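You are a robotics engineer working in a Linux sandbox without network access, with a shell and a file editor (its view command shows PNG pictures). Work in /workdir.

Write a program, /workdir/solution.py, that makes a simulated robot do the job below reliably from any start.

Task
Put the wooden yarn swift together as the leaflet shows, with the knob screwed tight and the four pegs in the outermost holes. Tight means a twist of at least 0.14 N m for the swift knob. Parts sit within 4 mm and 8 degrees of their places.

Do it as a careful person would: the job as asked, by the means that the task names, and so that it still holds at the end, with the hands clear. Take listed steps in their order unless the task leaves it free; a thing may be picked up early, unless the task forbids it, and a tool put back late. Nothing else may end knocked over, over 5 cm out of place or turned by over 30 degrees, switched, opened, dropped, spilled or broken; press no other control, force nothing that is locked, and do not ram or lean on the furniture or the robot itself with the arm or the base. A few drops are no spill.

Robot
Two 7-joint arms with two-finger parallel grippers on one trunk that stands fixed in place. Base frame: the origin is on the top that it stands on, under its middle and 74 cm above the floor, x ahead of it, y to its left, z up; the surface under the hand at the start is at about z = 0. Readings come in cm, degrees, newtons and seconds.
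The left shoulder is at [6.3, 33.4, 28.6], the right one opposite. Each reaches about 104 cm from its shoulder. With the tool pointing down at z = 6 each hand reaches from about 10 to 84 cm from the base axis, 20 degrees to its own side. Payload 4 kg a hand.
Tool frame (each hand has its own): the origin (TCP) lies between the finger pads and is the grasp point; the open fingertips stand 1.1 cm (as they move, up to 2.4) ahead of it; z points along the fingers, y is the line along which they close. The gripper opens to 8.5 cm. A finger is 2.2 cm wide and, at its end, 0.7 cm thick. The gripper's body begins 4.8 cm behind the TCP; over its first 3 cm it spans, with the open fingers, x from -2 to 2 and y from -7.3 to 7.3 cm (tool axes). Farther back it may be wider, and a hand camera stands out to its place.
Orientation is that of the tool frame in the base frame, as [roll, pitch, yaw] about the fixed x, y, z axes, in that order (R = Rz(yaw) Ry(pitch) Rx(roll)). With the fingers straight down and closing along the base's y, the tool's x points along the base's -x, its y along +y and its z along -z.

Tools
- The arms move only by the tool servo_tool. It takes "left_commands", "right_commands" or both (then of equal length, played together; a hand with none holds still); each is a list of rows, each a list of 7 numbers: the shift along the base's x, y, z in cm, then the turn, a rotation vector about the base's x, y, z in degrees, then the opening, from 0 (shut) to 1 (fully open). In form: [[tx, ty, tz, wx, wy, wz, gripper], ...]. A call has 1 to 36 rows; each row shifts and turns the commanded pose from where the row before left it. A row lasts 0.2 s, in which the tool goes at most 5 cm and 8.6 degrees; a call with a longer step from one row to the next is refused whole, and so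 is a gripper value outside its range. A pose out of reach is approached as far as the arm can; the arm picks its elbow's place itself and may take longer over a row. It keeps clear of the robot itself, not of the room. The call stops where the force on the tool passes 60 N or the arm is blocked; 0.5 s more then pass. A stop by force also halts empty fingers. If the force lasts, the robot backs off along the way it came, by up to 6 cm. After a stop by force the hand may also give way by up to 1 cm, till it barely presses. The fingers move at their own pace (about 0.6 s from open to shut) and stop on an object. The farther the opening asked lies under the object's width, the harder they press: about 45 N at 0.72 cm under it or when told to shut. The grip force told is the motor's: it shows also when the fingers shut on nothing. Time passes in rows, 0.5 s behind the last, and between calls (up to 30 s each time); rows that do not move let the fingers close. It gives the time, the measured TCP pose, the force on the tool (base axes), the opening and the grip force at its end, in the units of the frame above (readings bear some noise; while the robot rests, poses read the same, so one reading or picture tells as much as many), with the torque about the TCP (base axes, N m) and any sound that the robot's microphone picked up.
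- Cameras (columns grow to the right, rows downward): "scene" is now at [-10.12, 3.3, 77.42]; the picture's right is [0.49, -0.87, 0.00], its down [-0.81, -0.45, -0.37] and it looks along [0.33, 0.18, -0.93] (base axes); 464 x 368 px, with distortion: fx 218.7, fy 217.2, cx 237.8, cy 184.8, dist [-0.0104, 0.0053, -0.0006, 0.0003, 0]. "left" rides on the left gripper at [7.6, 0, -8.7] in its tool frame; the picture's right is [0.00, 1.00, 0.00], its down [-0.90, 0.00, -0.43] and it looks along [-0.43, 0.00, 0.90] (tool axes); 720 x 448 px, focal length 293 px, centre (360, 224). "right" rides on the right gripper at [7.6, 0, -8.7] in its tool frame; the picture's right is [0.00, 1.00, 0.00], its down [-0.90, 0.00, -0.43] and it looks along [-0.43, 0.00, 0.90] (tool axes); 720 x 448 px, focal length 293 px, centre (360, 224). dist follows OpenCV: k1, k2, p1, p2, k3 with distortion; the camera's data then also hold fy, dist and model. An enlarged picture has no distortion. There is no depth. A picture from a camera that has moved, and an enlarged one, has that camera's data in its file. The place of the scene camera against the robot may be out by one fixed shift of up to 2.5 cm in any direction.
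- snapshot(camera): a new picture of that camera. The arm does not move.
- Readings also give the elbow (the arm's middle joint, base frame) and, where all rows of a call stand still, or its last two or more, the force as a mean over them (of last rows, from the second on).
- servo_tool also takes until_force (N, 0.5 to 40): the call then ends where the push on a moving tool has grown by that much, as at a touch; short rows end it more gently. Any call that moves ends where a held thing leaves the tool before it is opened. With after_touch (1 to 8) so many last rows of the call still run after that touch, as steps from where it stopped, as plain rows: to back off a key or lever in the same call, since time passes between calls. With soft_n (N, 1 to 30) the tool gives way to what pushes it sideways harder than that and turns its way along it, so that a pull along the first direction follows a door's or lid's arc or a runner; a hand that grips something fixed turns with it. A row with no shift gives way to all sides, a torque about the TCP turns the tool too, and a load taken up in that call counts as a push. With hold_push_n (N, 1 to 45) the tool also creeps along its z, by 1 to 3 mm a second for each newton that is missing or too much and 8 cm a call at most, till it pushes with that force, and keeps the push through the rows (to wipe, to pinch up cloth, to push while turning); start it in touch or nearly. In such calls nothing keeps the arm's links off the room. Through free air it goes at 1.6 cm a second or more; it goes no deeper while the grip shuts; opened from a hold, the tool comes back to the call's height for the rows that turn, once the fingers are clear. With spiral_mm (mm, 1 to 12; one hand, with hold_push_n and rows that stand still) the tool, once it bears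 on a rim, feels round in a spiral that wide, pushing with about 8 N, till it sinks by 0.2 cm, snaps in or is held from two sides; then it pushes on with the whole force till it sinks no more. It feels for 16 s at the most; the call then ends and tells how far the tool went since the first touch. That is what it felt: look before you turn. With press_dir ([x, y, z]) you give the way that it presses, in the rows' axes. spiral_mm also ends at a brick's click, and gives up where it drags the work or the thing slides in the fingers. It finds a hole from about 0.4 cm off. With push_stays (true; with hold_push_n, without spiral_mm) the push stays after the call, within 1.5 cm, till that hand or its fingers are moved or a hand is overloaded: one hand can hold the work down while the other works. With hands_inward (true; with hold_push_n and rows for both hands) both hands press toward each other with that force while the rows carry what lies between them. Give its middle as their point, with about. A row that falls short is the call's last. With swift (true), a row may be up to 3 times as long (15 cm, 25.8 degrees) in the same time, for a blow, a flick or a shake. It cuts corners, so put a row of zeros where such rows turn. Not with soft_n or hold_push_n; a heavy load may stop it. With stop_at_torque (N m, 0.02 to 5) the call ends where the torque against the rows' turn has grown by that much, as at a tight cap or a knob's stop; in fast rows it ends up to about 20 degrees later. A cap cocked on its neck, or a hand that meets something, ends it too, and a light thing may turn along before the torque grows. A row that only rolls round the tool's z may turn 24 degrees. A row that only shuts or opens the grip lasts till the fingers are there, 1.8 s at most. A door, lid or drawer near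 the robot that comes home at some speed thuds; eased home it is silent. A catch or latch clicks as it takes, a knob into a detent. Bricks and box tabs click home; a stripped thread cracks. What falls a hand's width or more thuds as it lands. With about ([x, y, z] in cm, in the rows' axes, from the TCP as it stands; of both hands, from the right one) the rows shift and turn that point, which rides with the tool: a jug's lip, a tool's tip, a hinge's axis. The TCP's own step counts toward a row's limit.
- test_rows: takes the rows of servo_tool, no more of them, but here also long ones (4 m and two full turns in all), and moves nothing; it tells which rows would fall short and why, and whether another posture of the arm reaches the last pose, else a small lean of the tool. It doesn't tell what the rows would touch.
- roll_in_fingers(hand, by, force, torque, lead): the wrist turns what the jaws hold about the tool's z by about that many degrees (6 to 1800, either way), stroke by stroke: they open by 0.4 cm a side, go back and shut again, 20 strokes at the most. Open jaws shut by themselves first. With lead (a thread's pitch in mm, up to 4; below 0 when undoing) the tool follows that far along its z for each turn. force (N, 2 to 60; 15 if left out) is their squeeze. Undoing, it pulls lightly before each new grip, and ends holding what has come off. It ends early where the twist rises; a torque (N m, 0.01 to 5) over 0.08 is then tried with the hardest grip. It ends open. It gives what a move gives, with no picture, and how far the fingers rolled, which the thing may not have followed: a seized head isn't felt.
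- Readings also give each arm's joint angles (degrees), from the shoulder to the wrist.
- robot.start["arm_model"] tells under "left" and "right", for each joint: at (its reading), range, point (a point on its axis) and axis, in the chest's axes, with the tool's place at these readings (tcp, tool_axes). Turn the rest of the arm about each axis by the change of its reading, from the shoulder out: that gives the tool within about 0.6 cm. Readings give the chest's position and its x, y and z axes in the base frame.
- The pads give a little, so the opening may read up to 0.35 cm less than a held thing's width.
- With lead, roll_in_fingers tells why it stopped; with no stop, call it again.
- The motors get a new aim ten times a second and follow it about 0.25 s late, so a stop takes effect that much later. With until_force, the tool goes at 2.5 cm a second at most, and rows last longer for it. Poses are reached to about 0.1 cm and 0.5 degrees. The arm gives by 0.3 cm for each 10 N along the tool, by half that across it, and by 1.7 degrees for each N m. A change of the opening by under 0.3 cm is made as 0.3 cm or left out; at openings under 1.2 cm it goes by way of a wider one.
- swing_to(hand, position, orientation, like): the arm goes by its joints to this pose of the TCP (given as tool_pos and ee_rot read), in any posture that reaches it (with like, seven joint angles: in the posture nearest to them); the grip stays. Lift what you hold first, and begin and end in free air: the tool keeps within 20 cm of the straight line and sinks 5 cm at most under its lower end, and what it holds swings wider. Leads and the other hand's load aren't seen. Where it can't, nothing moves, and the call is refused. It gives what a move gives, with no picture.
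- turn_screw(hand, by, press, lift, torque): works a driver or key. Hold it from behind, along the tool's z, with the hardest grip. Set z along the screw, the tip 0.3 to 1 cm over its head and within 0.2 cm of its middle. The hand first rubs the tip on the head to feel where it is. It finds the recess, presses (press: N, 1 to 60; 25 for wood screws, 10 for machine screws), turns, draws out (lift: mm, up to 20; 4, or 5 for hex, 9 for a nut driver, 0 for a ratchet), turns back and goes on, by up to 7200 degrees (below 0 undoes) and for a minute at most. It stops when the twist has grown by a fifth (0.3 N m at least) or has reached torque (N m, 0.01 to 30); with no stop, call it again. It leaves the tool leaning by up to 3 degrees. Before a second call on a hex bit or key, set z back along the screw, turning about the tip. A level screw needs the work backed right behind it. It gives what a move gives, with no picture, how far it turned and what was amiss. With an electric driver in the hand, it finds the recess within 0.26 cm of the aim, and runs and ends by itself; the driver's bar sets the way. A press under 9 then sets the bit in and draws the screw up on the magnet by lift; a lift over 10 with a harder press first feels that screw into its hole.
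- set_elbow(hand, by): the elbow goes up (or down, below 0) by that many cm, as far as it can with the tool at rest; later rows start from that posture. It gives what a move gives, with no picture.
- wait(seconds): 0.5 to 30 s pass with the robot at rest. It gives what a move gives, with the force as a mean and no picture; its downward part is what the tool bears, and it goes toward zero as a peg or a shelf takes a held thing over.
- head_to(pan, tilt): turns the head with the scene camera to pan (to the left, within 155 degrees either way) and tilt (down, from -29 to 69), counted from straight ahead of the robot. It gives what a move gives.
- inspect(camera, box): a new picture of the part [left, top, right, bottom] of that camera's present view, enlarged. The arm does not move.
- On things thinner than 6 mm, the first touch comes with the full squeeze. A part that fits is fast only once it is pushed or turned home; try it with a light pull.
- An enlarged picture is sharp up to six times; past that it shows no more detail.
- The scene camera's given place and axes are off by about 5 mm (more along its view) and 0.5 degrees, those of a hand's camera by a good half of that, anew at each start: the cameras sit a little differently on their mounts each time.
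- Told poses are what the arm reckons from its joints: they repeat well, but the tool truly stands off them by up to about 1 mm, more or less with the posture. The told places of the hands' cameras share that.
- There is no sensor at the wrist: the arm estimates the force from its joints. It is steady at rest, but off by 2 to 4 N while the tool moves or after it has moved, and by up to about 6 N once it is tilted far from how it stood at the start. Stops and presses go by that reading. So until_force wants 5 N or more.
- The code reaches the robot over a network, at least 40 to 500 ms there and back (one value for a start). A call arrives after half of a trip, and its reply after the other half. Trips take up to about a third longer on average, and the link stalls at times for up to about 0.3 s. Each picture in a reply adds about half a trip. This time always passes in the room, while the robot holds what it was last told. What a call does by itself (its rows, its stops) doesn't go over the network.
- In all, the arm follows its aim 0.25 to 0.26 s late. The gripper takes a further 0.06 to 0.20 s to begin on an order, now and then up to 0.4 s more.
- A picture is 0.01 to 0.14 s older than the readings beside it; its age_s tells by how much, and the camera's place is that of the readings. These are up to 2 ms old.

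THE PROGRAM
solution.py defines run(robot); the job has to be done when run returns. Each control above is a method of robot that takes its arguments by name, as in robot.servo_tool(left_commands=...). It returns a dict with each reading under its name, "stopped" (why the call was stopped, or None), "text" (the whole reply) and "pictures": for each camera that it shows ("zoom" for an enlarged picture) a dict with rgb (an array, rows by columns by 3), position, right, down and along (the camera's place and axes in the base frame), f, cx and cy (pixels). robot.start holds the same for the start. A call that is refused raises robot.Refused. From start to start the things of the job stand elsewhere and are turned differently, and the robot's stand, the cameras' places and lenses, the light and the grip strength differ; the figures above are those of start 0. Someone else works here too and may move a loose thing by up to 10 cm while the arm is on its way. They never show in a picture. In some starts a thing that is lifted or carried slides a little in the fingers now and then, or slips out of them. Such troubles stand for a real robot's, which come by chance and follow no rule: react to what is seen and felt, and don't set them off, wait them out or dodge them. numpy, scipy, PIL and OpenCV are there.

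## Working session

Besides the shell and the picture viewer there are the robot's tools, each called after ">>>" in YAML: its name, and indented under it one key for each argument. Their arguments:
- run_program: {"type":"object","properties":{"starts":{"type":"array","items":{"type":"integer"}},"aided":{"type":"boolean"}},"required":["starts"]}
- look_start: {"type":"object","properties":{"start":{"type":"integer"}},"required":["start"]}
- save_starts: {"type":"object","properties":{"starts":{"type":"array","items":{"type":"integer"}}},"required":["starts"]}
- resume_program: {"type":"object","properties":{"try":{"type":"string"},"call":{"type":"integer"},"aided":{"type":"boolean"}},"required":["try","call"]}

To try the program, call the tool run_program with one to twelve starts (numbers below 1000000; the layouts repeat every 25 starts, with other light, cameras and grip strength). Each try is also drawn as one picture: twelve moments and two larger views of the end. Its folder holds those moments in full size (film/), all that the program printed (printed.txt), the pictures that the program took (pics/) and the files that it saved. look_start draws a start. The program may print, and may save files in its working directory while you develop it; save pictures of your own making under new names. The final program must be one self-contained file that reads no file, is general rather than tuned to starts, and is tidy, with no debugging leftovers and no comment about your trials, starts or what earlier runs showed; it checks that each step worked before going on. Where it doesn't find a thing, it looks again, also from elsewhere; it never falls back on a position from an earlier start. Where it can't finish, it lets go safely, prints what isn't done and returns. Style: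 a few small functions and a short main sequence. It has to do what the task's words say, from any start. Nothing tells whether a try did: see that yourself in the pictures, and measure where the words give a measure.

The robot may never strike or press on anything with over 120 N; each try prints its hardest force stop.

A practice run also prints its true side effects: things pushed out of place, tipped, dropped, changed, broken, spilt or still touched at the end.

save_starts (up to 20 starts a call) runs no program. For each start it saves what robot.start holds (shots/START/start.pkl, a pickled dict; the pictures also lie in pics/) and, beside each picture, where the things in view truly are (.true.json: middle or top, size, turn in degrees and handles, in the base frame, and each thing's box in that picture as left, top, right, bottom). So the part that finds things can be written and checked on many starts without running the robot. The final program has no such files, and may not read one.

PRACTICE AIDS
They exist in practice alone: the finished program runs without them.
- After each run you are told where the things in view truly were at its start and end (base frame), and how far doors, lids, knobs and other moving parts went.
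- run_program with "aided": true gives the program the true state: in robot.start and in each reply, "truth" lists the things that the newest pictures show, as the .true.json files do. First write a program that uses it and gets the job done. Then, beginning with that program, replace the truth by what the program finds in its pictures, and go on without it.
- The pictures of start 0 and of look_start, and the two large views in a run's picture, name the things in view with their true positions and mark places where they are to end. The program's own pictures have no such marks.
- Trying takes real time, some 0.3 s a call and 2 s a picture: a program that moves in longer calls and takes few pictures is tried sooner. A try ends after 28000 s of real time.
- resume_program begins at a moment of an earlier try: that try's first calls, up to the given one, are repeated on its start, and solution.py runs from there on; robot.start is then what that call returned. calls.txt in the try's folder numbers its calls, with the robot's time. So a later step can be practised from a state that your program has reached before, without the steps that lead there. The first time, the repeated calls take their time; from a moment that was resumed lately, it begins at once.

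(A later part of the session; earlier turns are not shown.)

>>> run_program:
  starts: [25,26,27,28,29,30,31,32]
  aided: true

```text
start 25: the program ran to its end; ended at 146 s after 109 calls; force stops 3, the hardest at 70 N; side effects: none; picture: runs/009_start25/film.png
truly, at the start (base frame, cm): swift foot middle [15.5, 13.8, 3.9], turned -85.0 degrees; cross foot middle [19.3, 45.9, 1.9], turned -3.0 degrees; swift arm middle [19.7, 52.9, 1.7], turned -3.0 degrees; swift arm middle [20.1, 59.5, 1.7], turned -3.0 degrees; wooden collar middle [6.4, -12.1, 3.2], turned -91.0 degrees; nylon washer middle [7.2, -20.2, 3.2], turned -91.0 degrees; yarn peg middle [18.9, -12.4, 5.6], turned -91.0 degrees; yarn peg middle [24.4, -12.5, 5.6], turned -91.0 degrees; yarn peg middle [18.7, -20.4, 5.6], turned -91.0 degrees; yarn peg middle [24.2, -20.5, 5.6], turned -91.0 degrees; swift knob middle [12.9, -12.8, 3.0], turned -91.0 degrees; yarn swift leaflet middle [50.2, 13.5, 13.3], turned -83.0 degrees; long parts board middle [19.7, 52.5, 0.4], turned -93.0 degrees; peg rack board middle [14.8, -16.3, 1.5], turned -91.0 degrees
truly, at the end (base frame, cm): swift foot middle [15.4, 14.0, 3.9], turned -85.0 degrees; cross foot middle [19.3, 45.9, 1.9], turned -3.0 degrees; swift arm middle [19.7, 52.9, 1.7], turned -3.0 degrees; swift arm middle [20.1, 59.5, 1.7], turned -3.0 degrees; wooden collar middle [3.6, -7.2, 3.2], turned -73.0 degrees; nylon washer middle [6.9, -14.6, 3.2], turned -72.0 degrees; yarn peg middle [15.3, -3.5, 5.6], turned -56.0 degrees; yarn peg middle [20.5, -1.9, 5.6], turned -87.0 degrees; yarn peg middle [17.8, -11.2, 5.6], turned -60.0 degrees; yarn peg middle [23.0, -9.5, 5.6], turned -56.0 degrees; swift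 knob middle [13.2, -12.5, 3.0], turned -62.0 degrees; peg rack board middle [12.8, -8.6, 1.5], turned -72.0 degrees; yarn swift leaflet middle [50.2, 13.5, 13.3], turned -83.0 degrees; yellow t-shirt middle [52.1, -42.2, -0.1], its own corners (two of the hem, then the upper outer ends) [[28.9, -25.9, 0.2], [28.9, -59.2, 0.2], [63.3, -60.4, -8.7], [63.6, -17.3, 0.3]], the middle of its top edge [72.4, -42.5, 0.2], 100% lying open
SHORT [ -1.57 -18.69 -10.  ] 
MOVED swift knob [12.9, -12.8, 3.0] -91.0 -> [13.0, -14.8, 3.0] -89.0 clock 82.3
SHORT [ -1.45 -18.9   -9.89] 
SHORT [ -1.46 -18.9   -1.55] 
SHORT [ -1.4  -19.02  -1.3 ] 
SHORT [ -1.3  -19.25  -1.03] 
SHORT [ -1.5  -18.85  -1.55] 
SHORT [ -2.12 -19.64  -1.55] 
SHORT [ -2.18 -19.63  -1.53] 
SLID cross foot 0 [  0.   0. -11.] 180 180 0.0 0.0 0.0
SHORT [ -2.25 -19.62  -1.52] 
STOP stopped in row 4 (left hand): the force on the tool changed by as much as was asked; the commanded pose now li
SHORT [ -1.88 -16.91 -12.23] 
SHORT [ -1.86 -22.88 -12.24] 
STOP stopped in row 3 (left hand): the force on the tool passed its limit at 60 N (the readings are from after the 
STOP stopped in row 1 (left hand): the force on the tool changed by as much as was asked; the commanded pose now li
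blocked swift arm
SHORT [ -1.72 -21.54 -13.63] 
stops so far: 1, the hardest at 60 N
SHORT [ -2.2  -27.65 -13.63] 
stops so far: 1, the hardest at 60 N
STOP stopped in row 3 (left hand): the force on the tool passed its limit at 62 N (the readings are from after the 
SHORT [ -2.21 -28.16  -1.45] 
stops so far: 2, the hardest at 62 N
SHORT [ -2.06 -28.41  -1.03] 
stops so far: 2, the hardest at 62 N
SHORT [ -2.22 -28.19  -1.59] 
stops so far: 2, the hardest at 62 N
SHORT [ -5.58 -31.65  -1.61] 
stops so far: 2, the hardest at 62 N
SHORT [ -5.64 -31.64  -1.58] 
stops so far: 2, the hardest at 62 N
SLID swift arm 1 [ -0.4  -6.6 -11. ] 180 0 0.0 0.0 0.0
SHORT [ -5.66 -31.64  -1.63] 
stops so far: 2, the hardest at 62 N
STOP stopped in row 4 (left hand): the force on the tool changed by as much as was asked; the commanded pose now li
SHORT [ -4.81 -27.45 -12.31] 
stops so far: 2, the hardest at 62 N
SHORT [ -4.83 -27.66 -12.35] 
stops so far: 2, the hardest at 62 N
SHORT [  3.78 -18.5   -8.47] 
stops so far: 2, the hardest at 62 N
STOP stopped in row 3 (left hand): the force on the tool passed its limit at 70 N (the readings are from after the 
STOP stopped in row 4 (left hand): the force on the tool changed by as much as was asked; the commanded pose now li
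blocked swift foot

start 26: the program ran to its end; ended at 52 s after 28 calls; force stops 0; side effects: none; picture: runs/009_start26/film.png
truly, at the start (base frame, cm): 
truly, at the end (base frame, cm): 
SHORT [ -1.47 -18.71 -10.  ] 
unknown 'wooden collar'

start 27: the program ran to its end; ended at 136 s after 118 calls; force stops 2, the hardest at 60 N; side effects: none; picture: runs/009_start27/film.png
truly, at the start (base frame, cm): swift foot middle [17.0, 16.9, 3.9], turned -84.0 degrees; cross foot middle [19.3, 46.3, 1.9], turned -4.0 degrees; swift arm middle [19.8, 53.3, 1.7], turned -4.0 degrees; swift arm middle [20.2, 59.9, 1.7], turned -4.0 degrees; wooden collar middle [7.6, -12.9, 3.2], turned -87.0 degrees; nylon washer middle [9.0, -20.8, 3.2], turned -87.0 degrees; yarn peg middle [20.1, -12.3, 5.6], turned -87.0 degrees; yarn peg middle [25.6, -12.1, 5.6], turned -87.0 degrees; yarn peg middle [20.5, -20.3, 5.6], turned -87.0 degrees; yarn peg middle [26.0, -20.1, 5.6], turned -87.0 degrees; swift knob middle [14.2, -13.1, 3.0], turned -87.0 degrees; yarn swift leaflet middle [51.9, 18.3, 13.3], turned -85.0 degrees; peg rack board middle [16.3, -16.5, 1.5], turned -87.0 degrees
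truly, at the end (base frame, cm): swift foot middle [16.9, 14.4, 3.9], turned -85.0 degrees; swift arm middle [19.8, 53.3, 1.7], turned -4.0 degrees; swift arm middle [20.2, 59.9, 1.7], turned -4.0 degrees; wooden collar middle [7.8, -12.9, 3.2], turned -87.0 degrees; nylon washer middle [9.0, -20.9, 3.2], turned -88.0 degrees; yarn peg middle [20.1, -12.4, 5.6], turned -88.0 degrees; yarn peg middle [25.6, -12.2, 5.6], turned -87.0 degrees; yarn peg middle [20.5, -20.4, 5.6], turned -88.0 degrees; yarn peg middle [26.0, -20.1, 5.6], turned -87.0 degrees; swift knob middle [13.5, -18.6, 3.0], turned -85.0 degrees; peg rack board middle [16.3, -16.6, 1.5], turned -88.0 degrees; yellow t-shirt middle [52.1, -42.2, -0.1], its own corners (two of the hem, then the upper outer ends) [[28.9, -25.9, 0.2], [28.9, -59.2, 0.2], [63.3, -60.4, -8.7], [63.6, -17.3, 0.3]], the middle of its top edge [72.4, -42.5, 0.2], 100% lying open; yarn swift leaflet middle [51.9, 18.3, 13.3], turned -85.0 degrees
SHORT [ -1.49 -18.71 -10.01] 
SLID swift knob 0 [ -0.7  -5.4 -11. ] 0 0 2.0 0.0 0.0
SHORT [ -1.05 -18.6   -9.22] 
SHORT [ -0.91 -18.69  -6.22] 
STOP stopped in row 1 (left hand): the force on the tool changed by as much as was asked; the commanded pose now li
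blocked cross foot
SHORT [ -0.79 -15.01 -11.62] 
SHORT [ -0.83 -21.74 -11.68] 
STOP stopped in row 3 (left hand): the force on the tool passed its limit at 60 N (the readings are from after the 
SHORT [ -0.86 -22.44  -1.41] 
stops so far: 1, the hardest at 60 N
STOP stopped in row 1 (left hand): the held thing left the tool; the commanded pose is now the measured one
SHORT [ -0.78 -21.22 -11.48] 
stops so far: 1, the hardest at 60 N
SHORT [ -4.15 -24.67 -11.49] 
stops so far: 1, the hardest at 60 N
SHORT [ -4.17 -24.69 -11.39] 
stops so far: 1, the hardest at 60 N
SLID swift arm 0 [  0.   0. -11.] 0 0 0.0 0.0 0.0
STOP stopped in row 2 (left hand): the force on the tool passed its limit at 60 N (the readings are from after the 
SHORT [ -2.18 -13.4   -0.62] 
stops so far: 2, the hardest at 60 N
SHORT [ -3.19 -19.88  -0.8 ] 
stops so far: 2, the hardest at 60 N
SHORT [ -3.2  -19.88  -0.81] 
stops so far: 2, the hardest at 60 N
SHORT [ -3.29 -19.84  -0.79] 
stops so far: 2, the hardest at 60 N
SHORT [ -3.56 -25.52  -0.78] 
stops so far: 2, the hardest at 60 N
SHORT [ -3.59 -25.53  -0.85] 
stops so far: 2, the hardest at 60 N
SHORT [ -3.58 -25.55  -0.82] 
stops so far: 2, the hardest at 60 N
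SHORT [ -3.59 -25.52  -0.82] 
stops so far: 2, the hardest at 60 N
SHORT [ -3.58 -25.47  -0.76] 
stops so far: 2, the hardest at 60 N
SHORT [ -6.96 -28.99  -0.8 ] 
stops so far: 2, the hardest at 60 N
SHORT [ -6.95 -29.01  -0.82] 
stops so far: 2, the hardest at 60 N
SLID swift arm 1 [ -0.4  -6.6 -11. ] 180 0 0.0 0.0 0.0
SHORT [ -7.   -29.05  -0.81] 
stops so far: 2, the hardest at 60 N
STOP stopped in row 3 (left hand): the force on the tool changed by as much as was asked; the commanded pose now li
SHORT [ -5.79 -24.47 -10.72] 
stops so far: 2, the hardest at 60 N
SHORT [ -5.85 -24.52 -10.8 ] 
stops so far: 2, the hardest at 60 N
SHORT [ -0.02 -19.26  -7.7 ] 
stops so far: 2, the hardest at 60 N
SHORT [ -0.02 -19.26   1.48] 
stops so far: 2, the hardest at 60 N
MOVED swift foot [17.0, 16.9, 3.9] -84.0 -> [16.9, 14.4, 3.9] -85.0 clock 134.8
SHORT [ -0.03 -19.22   1.54] 
stops so far: 2, the hardest at 60 N

start 28: the program ran to its end; ended at 217 s after 134 calls; force stops 0; side effects: none; picture: runs/009_start28/film.png
truly, at the start (base frame, cm): swift foot middle [16.0, 13.0, 3.9], turned -92.0 degrees; cross foot middle [21.2, 45.7, 1.9], turned 11.0 degrees; swift arm middle [19.9, 52.6, 1.7], turned 11.0 degrees; swift arm middle [18.7, 59.1, 1.7], turned 11.0 degrees; wooden collar middle [6.3, -13.9, 3.2], turned -86.0 degrees; nylon washer middle [7.9, -21.8, 3.2], turned -86.0 degrees; yarn peg middle [18.8, -12.9, 5.6], turned -86.0 degrees; yarn peg middle [24.3, -12.5, 5.6], turned -86.0 degrees; yarn peg middle [19.4, -20.9, 5.6], turned -86.0 degrees; yarn peg middle [24.9, -20.5, 5.6], turned -86.0 degrees; swift knob middle [12.8, -13.9, 3.0], turned -86.0 degrees; yarn swift leaflet middle [52.6, 15.0, 13.3], turned -85.0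 degrees; peg rack board middle [15.1, -17.2, 1.5], turned -86.0 degrees; yellow t-shirt middle [52.1, -42.2, -0.1], its own corners (two of the hem, then the upper outer ends) [[29.0, -25.8, 0.2], [29.0, -59.2, 0.2], [63.4, -60.4, -8.7], [63.6, -17.3, 0.3]], the middle of its top edge [72.4, -42.5, 0.2], 100% lying open
truly, at the end (base frame, cm): swift foot middle [16.0, 13.0, 3.9], turned -92.0 degrees; cross foot middle [21.2, 45.7, 1.9], turned 11.0 degrees; swift arm middle [19.9, 52.6, 1.7], turned 11.0 degrees; swift arm middle [18.7, 59.1, 1.7], turned 11.0 degrees; wooden collar middle [6.4, -14.0, 3.2], turned -85.0 degrees; nylon washer middle [7.9, -21.9, 3.2], turned -87.0 degrees; yarn peg middle [18.8, -13.0, 5.6], turned -86.0 degrees; yarn peg middle [24.3, -12.6, 5.6], turned -85.0 degrees; yarn peg middle [19.4, -21.0, 5.6], turned -86.0 degrees; yarn peg middle [24.8, -20.6, 5.6], turned -86.0 degrees; swift knob middle [12.9, -14.3, 3.0], turned -85.0 degrees; peg rack board middle [15.1, -17.3, 1.5], turned -86.0 degrees; yellow t-shirt middle [52.1, -42.2, -0.1], its own corners (two of the hem, then the upper outer ends) [[29.0, -25.8, 0.2], [29.0, -59.2, 0.2], [63.4, -60.4, -8.7], [63.6, -17.3, 0.3]], the middle of its top edge [72.4, -42.5, 0.2], 100% lying open
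SHORT [ -1.48 -18.73  -9.98] 
SLID swift knob 0 [ 0.1 -0.4  0. ] 0 0 1.0 3.19 3.19
SHORT [ -0.2  -17.79  -7.02] 
SHORT [ -0.18 -18.05  -1.32] 
SHORT [ -0.17 -18.24   1.27] 
SHORT [ -0.16 -18.24   1.29] 
SHORT [ -0.16 -18.23   1.31] 
SHORT [ -0.1  -18.27   1.3 ] 
SHORT [ -0.16 -18.24   1.3 ] 
SLID cross foot 0 [  0.   0. -11.] 180 180 0.0 0.0 0.0
SHORT [ -0.14 -18.27   1.23] 
SHORT [ -0.15 -18.24   1.25] 
SHORT [ -0.15 -18.24   1.28] 
SHORT [ -0.17 -18.24   1.35] 
SHORT [  0.13 -19.59   1.4 ] 
SHORT [  0.18 -19.82   7.02] 
SHORT [  0.17 -20.02   9.57] 
SHORT [  0.16 -20.03   9.57] 
SHORT [  0.14 -20.03   9.61] 
SHORT [ -0.51 -20.78   9.58] 
SHORT [ -0.59 -20.81   9.64] 
SLID swift arm 0 [  0.   0. -11.] 0 0 0.0 0.0 0.0
SHORT [ -0.56 -20.82   9.57] 
SHORT [ -0.49 -20.81   9.59] 
SHORT [ -0.49 -20.81   9.59] 
SHORT [ -0.56 -20.86   9.61] 
SHORT [ -0.38 -22.15   9.64] 
SHORT [ -0.35 -22.35  14.39] 
SHORT [ -0.39 -22.48  16.05] 
SHORT [ -0.39 -22.48  16.06] 
SHORT [ -0.34 -22.5   16.04] 
SHORT [ -2.35 -24.62  16.04] 
SHORT [ -2.4  -24.64  16.1 ] 
SLID swift arm 1 [  1.2  -6.5 -11. ] 180 0 0.0 0.0 0.0
SHORT [ -2.44 -24.67  16.02] 
SHORT [ -2.38 -24.66  16.05] 
SHORT [ -2.37 -24.67  16.08] 
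SHORT [ -2.36 -24.62  16.07] 
SHORT [ -2.37 -24.51  16.09] 
SHORT [  5.37 -15.96  19.51] 
SHORT [  5.28 -15.99  28.42] 
SHORT [  5.28 -15.97  33.22] 
SHORT [  5.29 -15.97  33.22] 
SHORT [  5.23 -15.93  25.34] 
SHORT [  2.24 -15.82  25.19] 
SHORT [  2.19 -15.91  25.28] 
SLID swift foot 0 [  0.   0. -11.] 0 0 0.0 0.0 0.0
SHORT [  2.19 -15.81  26.55] 
SHORT [  2.2  -15.81  28.59] 
SHORT [  2.19 -15.81  28.58] 
SHORT [  2.19 -15.79  23.77]

start 29: the program ran to its end; ended at 188 s after 134 calls; force stops 0; side effects: none; picture: runs/009_start29/film.png
truly, at the start (base frame, cm): swift foot middle [15.6, 14.3, 3.9], turned -82.0 degrees; cross foot middle [18.1, 44.8, 1.9], turned 5.0 degrees; swift arm middle [17.4, 51.7, 1.7], turned 5.0 degrees; swift arm middle [16.9, 58.3, 1.7], turned 5.0 degrees; wooden collar middle [8.6, -10.6, 3.2], turned -87.0 degrees; nylon washer middle [10.0, -18.5, 3.2], turned -87.0 degrees; yarn peg middle [21.1, -9.9, 5.6], turned -87.0 degrees; yarn peg middle [26.6, -9.6, 5.6], turned -87.0 degrees; yarn peg middle [21.5, -17.9, 5.6], turned -87.0 degrees; yarn peg middle [27.0, -17.6, 5.6], turned -87.0 degrees; swift knob middle [15.1, -10.7, 3.0], turned -87.0 degrees; yarn swift leaflet middle [49.5, 15.7, 13.3], turned -95.0 degrees; long parts board middle [17.5, 51.3, 0.4], turned -85.0 degrees; peg rack board middle [17.3, -14.1, 1.5], turned -87.0 degrees
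truly, at the end (base frame, cm): swift foot middle [15.6, 14.3, 3.9], turned -82.0 degrees; cross foot middle [18.1, 44.8, 1.9], turned 5.0 degrees; swift arm middle [17.4, 51.7, 1.7], turned 5.0 degrees; swift arm middle [16.9, 58.3, 1.7], turned 5.0 degrees; wooden collar middle [8.6, -10.7, 3.2], turned -79.0 degrees; nylon washer middle [10.0, -18.6, 3.2], turned -87.0 degrees; yarn peg middle [21.1, -9.9, 5.6], turned -87.0 degrees; yarn peg middle [26.6, -9.6, 5.6], turned -87.0 degrees; yarn peg middle [21.5, -17.9, 5.6], turned -87.0 degrees; yarn peg middle [27.0, -17.6, 5.6], turned -87.0 degrees; swift knob middle [15.2, -11.1, 3.0], turned -86.0 degrees; peg rack board middle [17.3, -14.1, 1.5], turned -87.0 degrees; yellow t-shirt middle [52.1, -42.2, -0.1], its own corners (two of the hem, then the upper outer ends) [[28.9, -25.9, 0.2], [28.9, -59.2, 0.2], [63.3, -60.4, -8.7], [63.6, -17.3, 0.3]], the middle of its top edge [72.4, -42.5, 0.2], 100% lying open
SHORT [ -1.5  -18.72 -10.04] 
SLID swift knob 0 [ 0.1 -0.5 -0.1] 0 2 1.0 3.17 3.17
STOP stopped in row 4 (right hand): the force on the tool changed by as much as was asked; the commanded pose now l
SHORT [ -1.47 -18.71 -10.02] 
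SHORT [ -1.42 -18.87  -2.53] 
SHORT [ -1.36 -18.96   0.18] 
SHORT [ -1.37 -18.97   0.15] 
SHORT [ -1.45 -18.93   0.18] 
SHORT [ -1.36 -18.89   0.18] 
SHORT [ -1.44 -18.94   0.19] 
SLID cross foot 0 [  0.   0. -11.] 180 180 0.0 0.0 0.0
SHORT [ -1.43 -18.96   0.13] 
SHORT [ -1.4  -18.97   0.17] 
SHORT [ -1.41 -18.96   0.16] 
SHORT [ -1.38 -18.94   0.2 ] 
SHORT [ -1.18 -20.22   0.2 ] 
SHORT [ -1.24 -20.44   4.93] 
SHORT [ -1.27 -20.64   5.76] 
SHORT [ -1.26 -20.64   5.76] 
SHORT [ -1.2  -20.64   5.82] 
SHORT [ -2.37 -21.98   5.8 ] 
SHORT [ -2.45 -21.95   5.82] 
SLID swift arm 0 [  0.   0. -11.] 0 0 0.0 0.0 0.0
SHORT [ -2.38 -22.01   5.8 ] 
SHORT [ -2.41 -21.91   5.81] 
SHORT [ -2.4  -21.93   5.81] 
SHORT [ -2.42 -21.94   5.88] 
SHORT [ -2.28 -23.3    5.85] 
SHORT [ -2.34 -23.44   8.66] 
SHORT [ -2.31 -23.72   9.54] 
SHORT [ -2.3  -23.72   9.55] 
SHORT [ -2.34 -23.72   9.62] 
SHORT [ -4.25 -25.76   9.57] 
SHORT [ -4.29 -25.77   9.62] 
SLID swift arm 1 [  0.5  -6.6 -11. ] 180 0 0.0 0.0 0.0
SHORT [ -4.24 -25.77   9.52] 
SHORT [ -4.28 -25.77   9.6 ] 
SHORT [ -4.28 -25.77   9.6 ] 
SHORT [ -4.31 -25.8    9.63] 
SHORT [ -4.36 -25.82   9.48] 
SHORT [  4.79 -16.29  13.87] 
SHORT [  4.77 -16.2   20.98] 
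SHORT [  4.77 -16.2   25.76] 
SHORT [  4.77 -16.2   25.76] 
SHORT [  4.7  -16.27  25.83] 
SHORT [  4.7  -16.23  25.75] 
SHORT [  4.75 -16.26  25.74] 
SLID swift foot 0 [  0.   0. -11.] 0 0 0.0 0.0 0.0
SHORT [  4.77 -16.26  25.77] 
SHORT [  4.83 -16.22  25.76] 
SHORT [  4.83 -16.23  25.79] 
SHORT [  4.71 -16.21  24.49]

start 30: the program ran to its end; ended at 168 s after 126 calls; force stops 2, the hardest at 60 N; side effects: none; picture: runs/009_start30/film.png
truly, at the start (base frame, cm): swift foot middle [16.9, 14.0, 3.9], turned -73.0 degrees; cross foot middle [19.4, 46.1, 1.9], turned -3.0 degrees; swift arm middle [19.8, 53.1, 1.7], turned -3.0 degrees; swift arm middle [20.2, 59.6, 1.7], turned -3.0 degrees; wooden collar middle [5.8, -13.1, 3.2], turned -82.0 degrees; nylon washer middle [7.9, -20.8, 3.2], turned -82.0 degrees; yarn peg middle [18.1, -11.2, 5.6], turned -82.0 degrees; yarn peg middle [23.6, -10.4, 5.6], turned -82.0 degrees; yarn peg middle [19.3, -19.2, 5.6], turned -82.0 degrees; yarn peg middle [24.7, -18.4, 5.6], turned -82.0 degrees; swift knob middle [12.3, -12.6, 3.0], turned -82.0 degrees; yarn swift leaflet middle [50.1, 17.7, 13.3], turned -88.0 degrees; long parts board middle [19.7, 52.7, 0.4], turned -93.0 degrees; peg rack board middle [14.7, -15.8, 1.5], turned -82.0 degrees
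truly, at the end (base frame, cm): swift foot middle [16.9, 14.0, 3.9], turned -73.0 degrees; swift arm middle [19.8, 53.1, 1.7], turned -3.0 degrees; swift arm middle [20.2, 59.6, 1.7], turned -3.0 degrees; wooden collar middle [5.6, -13.1, 3.2], turned -79.0 degrees; nylon washer middle [7.9, -20.7, 3.2], turned -86.0 degrees; yarn peg middle [17.9, -10.8, 5.6], turned -80.0 degrees; yarn peg middle [23.3, -9.8, 5.6], turned -78.0 degrees; yarn peg middle [19.3, -18.7, 5.6], turned -80.0 degrees; yarn peg middle [24.7, -17.7, 5.6], turned -80.0 degrees; swift knob middle [12.2, -12.8, 3.0], turned -76.0 degrees; peg rack board middle [14.6, -15.4, 1.5], turned -80.0 degrees; yarn swift leaflet middle [50.1, 17.7, 13.3], turned -88.0 degrees; yellow t-shirt middle [52.1, -42.2, -0.1], its own corners (two of the hem, then the upper outer ends) [[28.9, -25.9, 0.2], [28.9, -59.2, 0.2], [63.3, -60.4, -8.7], [63.6, -17.3, 0.3]], the middle of its top edge [72.4, -42.5, 0.2], 100% lying open
anged by as much as was asked; the commanded pose now li
blocked cross foot
SHORT [ -0.78 -15.   -11.6 ] 
SHORT [ -0.8  -21.72 -11.61] 
STOP stopped in row 3 (left hand): the force on the tool passed its limit at 60 N (the readings are from after the 
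SHORT [ -0.77 -22.44  -1.42] 
stops so far: 1, the hardest at 60 N
SHORT [ -0.64 -22.65  -1.03] 
stops so far: 1, the hardest at 60 N
SHORT [ -0.9  -22.3   -1.72] 
stops so far: 1, the hardest at 60 N
SHORT [ -3.53 -25.13  -1.67] 
stops so far: 1, the hardest at 60 N
SHORT [ -3.56 -25.18  -1.64] 
stops so far: 1, the hardest at 60 N
SLID swift arm 0 [  0.   0. -11.] 0 0 0.0 0.0 0.0
SHORT [ -3.61 -25.21  -1.69] 
stops so far: 1, the hardest at 60 N
STOP stopped in row 4 (left hand): the force on the tool changed by as much as was asked; the commanded pose now li
SHORT [ -2.96 -21.15 -11.96] 
stops so far: 1, the hardest at 60 N
SHORT [ -3.36 -27.41 -11.99] 
stops so far: 1, the hardest at 60 N
STOP stopped in row 3 (left hand): the force on the tool passed its limit at 60 N (the readings are from after the 
SHORT [ -3.33 -27.18  -1.04] 
stops so far: 2, the hardest at 60 N
SHORT [ -3.16 -27.17  -1.02] 
stops so far: 2, the hardest at 60 N
SHORT [ -3.35 -27.1   -1.06] 
stops so far: 2, the hardest at 60 N
SHORT [ -5.27 -29.35  -1.06] 
stops so far: 2, the hardest at 60 N
SHORT [ -5.38 -29.4   -1.03] 
stops so far: 2, the hardest at 60 N
SLID swift arm 1 [ -0.4  -6.5 -11. ] 180 0 0.0 0.0 0.0
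SHORT [ -5.34 -29.39  -1.12] 
stops so far: 2, the hardest at 60 N
SHORT [ -5.32 -29.4   -1.01] 
stops so far: 2, the hardest at 60 N
SHORT [ -5.28 -29.39  -1.01] 
stops so far: 2, the hardest at 60 N
SHORT [ -5.3  -29.39  -1.02] 
stops so far: 2, the hardest at 60 N
SHORT [ -5.38 -29.49  -1.06] 
stops so far: 2, the hardest at 60 N
SHORT [  2.36 -19.29   3.48] 
stops so far: 2, the hardest at 60 N
SHORT [  2.35 -19.29   3.45] 
stops so far: 2, the hardest at 60 N
SHORT [  2.41 -19.42   3.78] 
stops so far: 2, the hardest at 60 N
SHORT [  2.4  -19.4    3.83] 
stops so far: 2, the hardest at 60 N
SHORT [  2.33 -19.22   3.51] 
stops so far: 2, the hardest at 60 N
SHORT [  2.33 -19.22   3.44] 
stops so far: 2, the hardest at 60 N
SHORT [  2.42 -19.21   3.46] 
stops so far: 2, the hardest at 60 N
SLID swift foot 0 [  0.   0. -11.] 0 0 0.0 1.37 1.33
SHORT [  2.34 -19.26   3.45] 
stops so far: 2, the hardest at 60 N
STOP stopped in row 4 (left hand): the force on the tool changed by as much as was asked; the commanded pose now li

start 31: the program ran to its end; ended at 206 s after 134 calls; force stops 0; side effects: none; picture: runs/009_start31/film.png
truly, at the start (base frame, cm): swift foot middle [16.3, 18.5, 3.9], turned -91.0 degrees; cross foot middle [18.5, 44.5, 1.9], turned 5.0 degrees; swift arm middle [17.8, 51.5, 1.7], turned 5.0 degrees; swift arm middle [17.2, 58.1, 1.7], turned 5.0 degrees; wooden collar middle [7.9, -11.8, 3.2], turned -95.0 degrees; nylon washer middle [8.3, -19.8, 3.2], turned -95.0 degrees; yarn peg middle [20.4, -12.8, 5.6], turned -95.0 degrees; yarn peg middle [25.9, -13.3, 5.6], turned -95.0 degrees; yarn peg middle [19.7, -20.8, 5.6], turned -95.0 degrees; yarn peg middle [25.2, -21.2, 5.6], turned -95.0 degrees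; swift knob middle [14.4, -12.8, 3.0], turned -95.0 degrees; yarn swift leaflet middle [53.2, 14.4, 13.3], turned -94.0 degrees; long parts board middle [17.9, 51.1, 0.4], turned -85.0 degrees; peg rack board middle [16.1, -16.5, 1.5], turned -95.0 degrees
truly, at the end (base frame, cm): swift foot middle [16.3, 18.5, 3.9], turned -91.0 degrees; cross foot middle [18.5, 44.5, 1.9], turned 5.0 degrees; swift arm middle [17.8, 51.5, 1.7], turned 5.0 degrees; swift arm middle [17.2, 58.1, 1.7], turned 5.0 degrees; wooden collar middle [8.0, -11.8, 3.2], turned -95.0 degrees; nylon washer middle [8.3, -19.9, 3.2], turned -94.0 degrees; yarn peg middle [20.4, -12.8, 5.6], turned -95.0 degrees; yarn peg middle [25.9, -13.3, 5.6], turned -110.0 degrees; yarn peg middle [19.7, -20.8, 5.6], turned -95.0 degrees; yarn peg middle [25.2, -21.3, 5.6], turned -95.0 degrees; swift knob middle [14.4, -13.3, 3.0], turned -97.0 degrees; peg rack board middle [16.1, -16.5, 1.5], turned -95.0 degrees; yellow t-shirt middle [52.1, -42.2, -0.1], its own corners (two of the hem, then the upper outer ends) [[28.9, -25.9, 0.2], [28.9, -59.2, 0.2], [63.3, -60.4, -8.7], [63.6, -17.3, 0.3]], the middle of its top edge [72.4, -42.5, 0.2], 100% lying open
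SHORT [ -1.47 -18.73 -10.02] 
SLID swift knob 0 [ 0.  -0.4  0. ] 0 1 -1.0 3.2 3.2
STOP stopped in row 4 (right hand): the force on the tool changed by as much as was asked; the commanded pose now l
SHORT [ -1.47 -18.83  -9.98] 
SHORT [ -1.42 -18.87  -3.4 ] 
SHORT [ -1.36 -18.97  -0.76] 
SHORT [ -1.35 -18.97  -0.74] 
SHORT [ -1.36 -18.96  -0.66] 
SHORT [ -1.37 -18.94  -0.74] 
SHORT [ -1.38 -19.04  -0.66] 
SLID cross foot 0 [  0.   0. -11.] 180 180 0.0 0.0 0.0
SHORT [ -1.4  -18.97  -0.73] 
SHORT [ -1.32 -18.98  -0.72] 
SHORT [ -1.32 -18.98  -0.7 ] 
SHORT [ -1.37 -18.87  -0.67] 
SHORT [ -1.22 -19.91  -0.61] 
SHORT [ -1.23 -20.17   3.97] 
SHORT [ -1.21 -20.37   4.92] 
SHORT [ -1.2  -20.37   4.93] 
SHORT [ -1.21 -20.36   5.02] 
SHORT [ -2.36 -21.65   4.98] 
SHORT [ -2.39 -21.74   4.93] 
SLID swift arm 0 [  0.   0. -11.] 0 0 0.0 0.0 0.0
SHORT [ -2.39 -21.75   4.99] 
SHORT [ -2.39 -21.71   5.02] 
SHORT [ -2.36 -21.7    4.94] 
SHORT [ -2.4  -21.7    4.96] 
SHORT [ -2.27 -22.96   4.99] 
SHORT [ -2.32 -23.22   7.84] 
SHORT [ -2.28 -23.5    8.71] 
SHORT [ -2.31 -23.46   8.71] 
SHORT [ -2.29 -23.48   8.73] 
SHORT [ -4.1  -25.44   8.73] 
SHORT [ -4.18 -25.45   8.69] 
SLID swift arm 1 [  0.6  -6.6 -11. ] 180 0 0.0 0.0 0.0
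SHORT [ -4.18 -25.43   8.71] 
SHORT [ -4.16 -25.43   8.76] 
SHORT [ -4.13 -25.43   8.77] 
SHORT [ -4.21 -25.43   8.8 ] 
SHORT [ -4.24 -25.51   8.71] 
SHORT [  4.96 -19.53  12.99] 
SHORT [  4.98 -19.53  22.13] 
SHORT [  4.98 -19.53  27.13] 
SHORT [  4.98 -19.53  27.13] 
SHORT [  4.97 -19.5   27.18] 
SHORT [  1.87 -19.46  26.95] 
SHORT [  1.93 -19.46  26.97] 
SLID swift foot 0 [  0.   0. -11.] 0 0 0.0 0.0 0.0
SHORT [  1.9  -19.46  26.94] 
SHORT [  1.86 -19.45  26.96] 
SHORT [  1.86 -19.45  26.96] 
SHORT [  1.84 -19.38  25.61]

start 32: the program ran to its end; ended at 147 s after 110 calls; force stops 2, the hardest at 78 N; side effects: none; picture: runs/009_start32/film.png
truly, at the start (base frame, cm): swift foot middle [16.7, 15.1, 3.9], turned -80.0 degrees; cross foot middle [19.2, 42.0, 1.9], turned -1.0 degrees; swift arm middle [19.3, 49.0, 1.7], turned -1.0 degrees; swift arm middle [19.4, 55.6, 1.7], turned -1.0 degrees; wooden collar middle [6.5, -10.2, 3.2], turned -94.0 degrees; nylon washer middle [6.9, -18.3, 3.2], turned -94.0 degrees; yarn peg middle [19.0, -11.1, 5.6], turned -94.0 degrees; yarn peg middle [24.4, -11.5, 5.6], turned -94.0 degrees; yarn peg middle [18.4, -19.1, 5.6], turned -94.0 degrees; yarn peg middle [23.9, -19.4, 5.6], turned -94.0 degrees; swift knob middle [12.9, -11.2, 3.0], turned -94.0 degrees; yarn swift leaflet middle [48.9, 13.4, 13.3], turned -106.0 degrees; peg rack board middle [14.7, -14.8, 1.5], turned -94.0 degrees; long parts board middle [19.3, 48.6, 0.4], turned -91.0 degrees
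truly, at the end (base frame, cm): swift foot middle [16.7, 15.1, 3.9], turned -80.0 degrees; swift arm middle [19.3, 49.0, 1.7], turned -1.0 degrees; swift arm middle [19.4, 55.6, 1.7], turned -1.0 degrees; wooden collar middle [5.0, -11.7, 3.2], turned -105.0 degrees; nylon washer middle [4.0, -19.6, 3.2], turned -104.0 degrees; yarn peg middle [17.1, -14.8, 5.6], turned -85.0 degrees; yarn peg middle [22.3, -16.3, 5.6], turned -90.0 degrees; yarn peg middle [15.1, -22.5, 5.6], turned -117.0 degrees; yarn peg middle [20.4, -23.9, 5.6], turned -86.0 degrees; swift knob middle [11.2, -13.9, 3.0], turned -113.0 degrees; peg rack board middle [12.2, -17.7, 1.5], turned -105.0 degrees; yarn swift leaflet middle [48.9, 13.4, 13.3], turned -106.0 degrees; yellow t-shirt middle [52.1, -42.2, -0.1], its own corners (two of the hem, then the upper outer ends) [[28.9, -25.9, 0.2], [28.9, -59.2, 0.2], [63.3, -60.4, -8.7], [63.6, -17.3, 0.3]], the middle of its top edge [72.4, -42.5, 0.2], 100% lying open
SHORT [ -1.52 -18.7  -10.01] 
STOP stopped in row 4 (right hand): the force on the tool changed by as much as was asked; the commanded pose now l
SLID swift knob 0 [ 0.1 -0.2  0.1] 0 7 -8.0 3.04 3.0
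SHORT [ -1.58 -18.73 -10.05] 
SHORT [ -1.46 -18.84  -5.21] 
STOP stopped in row 2 (left hand): the force on the tool changed by as much as was asked; the commanded pose now li
blocked cross foot
SHORT [ -0.94 -12.27  -9.78] 
SHORT [ -0.71 -18.87  -9.79] 
SHORT [ -0.69 -18.68  -5.98] 
STOP stopped in row 1 (left hand): the force on the tool changed by as much as was asked; the commanded pose now li
blocked swift arm
SHORT [ -0.63 -17.99 -13.84] 
SHORT [ -0.76 -24.31 -13.88] 
STOP stopped in row 3 (left hand): the force on the tool passed its limit at 60 N (the readings are from after the 
STOP stopped in row 2 (left hand): the force on the tool changed by as much as was asked; the commanded pose now li
blocked swift arm
SHORT [ -0.63 -23.9  -14.24] 
stops so far: 1, the hardest at 60 N
SHORT [ -0.75 -24.01 -14.25] 
stops so far: 1, the hardest at 60 N
SHORT [  4.95 -17.67 -11.12] 
stops so far: 1, the hardest at 60 N
STOP stopped in row 3 (left hand): the force on the tool passed its limit at 78 N (the readings are from after the 
SHORT [  2.81 -12.23   0.4 ] 
stops so far: 2, the hardest at 78 N
SHORT [  2.83 -12.25   0.39] 
stops so far: 2, the hardest at 78 N
SHORT [  2.87 -12.24   0.42] 
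stops so far: 2, the hardest at 78 N
SHORT [  2.8  -12.3    0.34] 
stops so far: 2, the hardest at 78 N
SHORT [  2.83 -12.27   0.38] 
stops so far: 2, the hardest at 78 N
SLID swift foot 0 [  0.   0. -11.] 0 0 0.0 0.0 0.0
SHORT [  2.84 -12.22   0.32] 
stops so far: 2, the hardest at 78 N
SHORT [  2.87 -12.25   0.35] 
stops so far: 2, the hardest at 78 N
SHORT [  2.88 -12.26   0.38] 
stops so far: 2, the hardest at 78 N
SHORT [  2.88 -12.18   0.35] 
stops so far: 2, the hardest at 78 N
```

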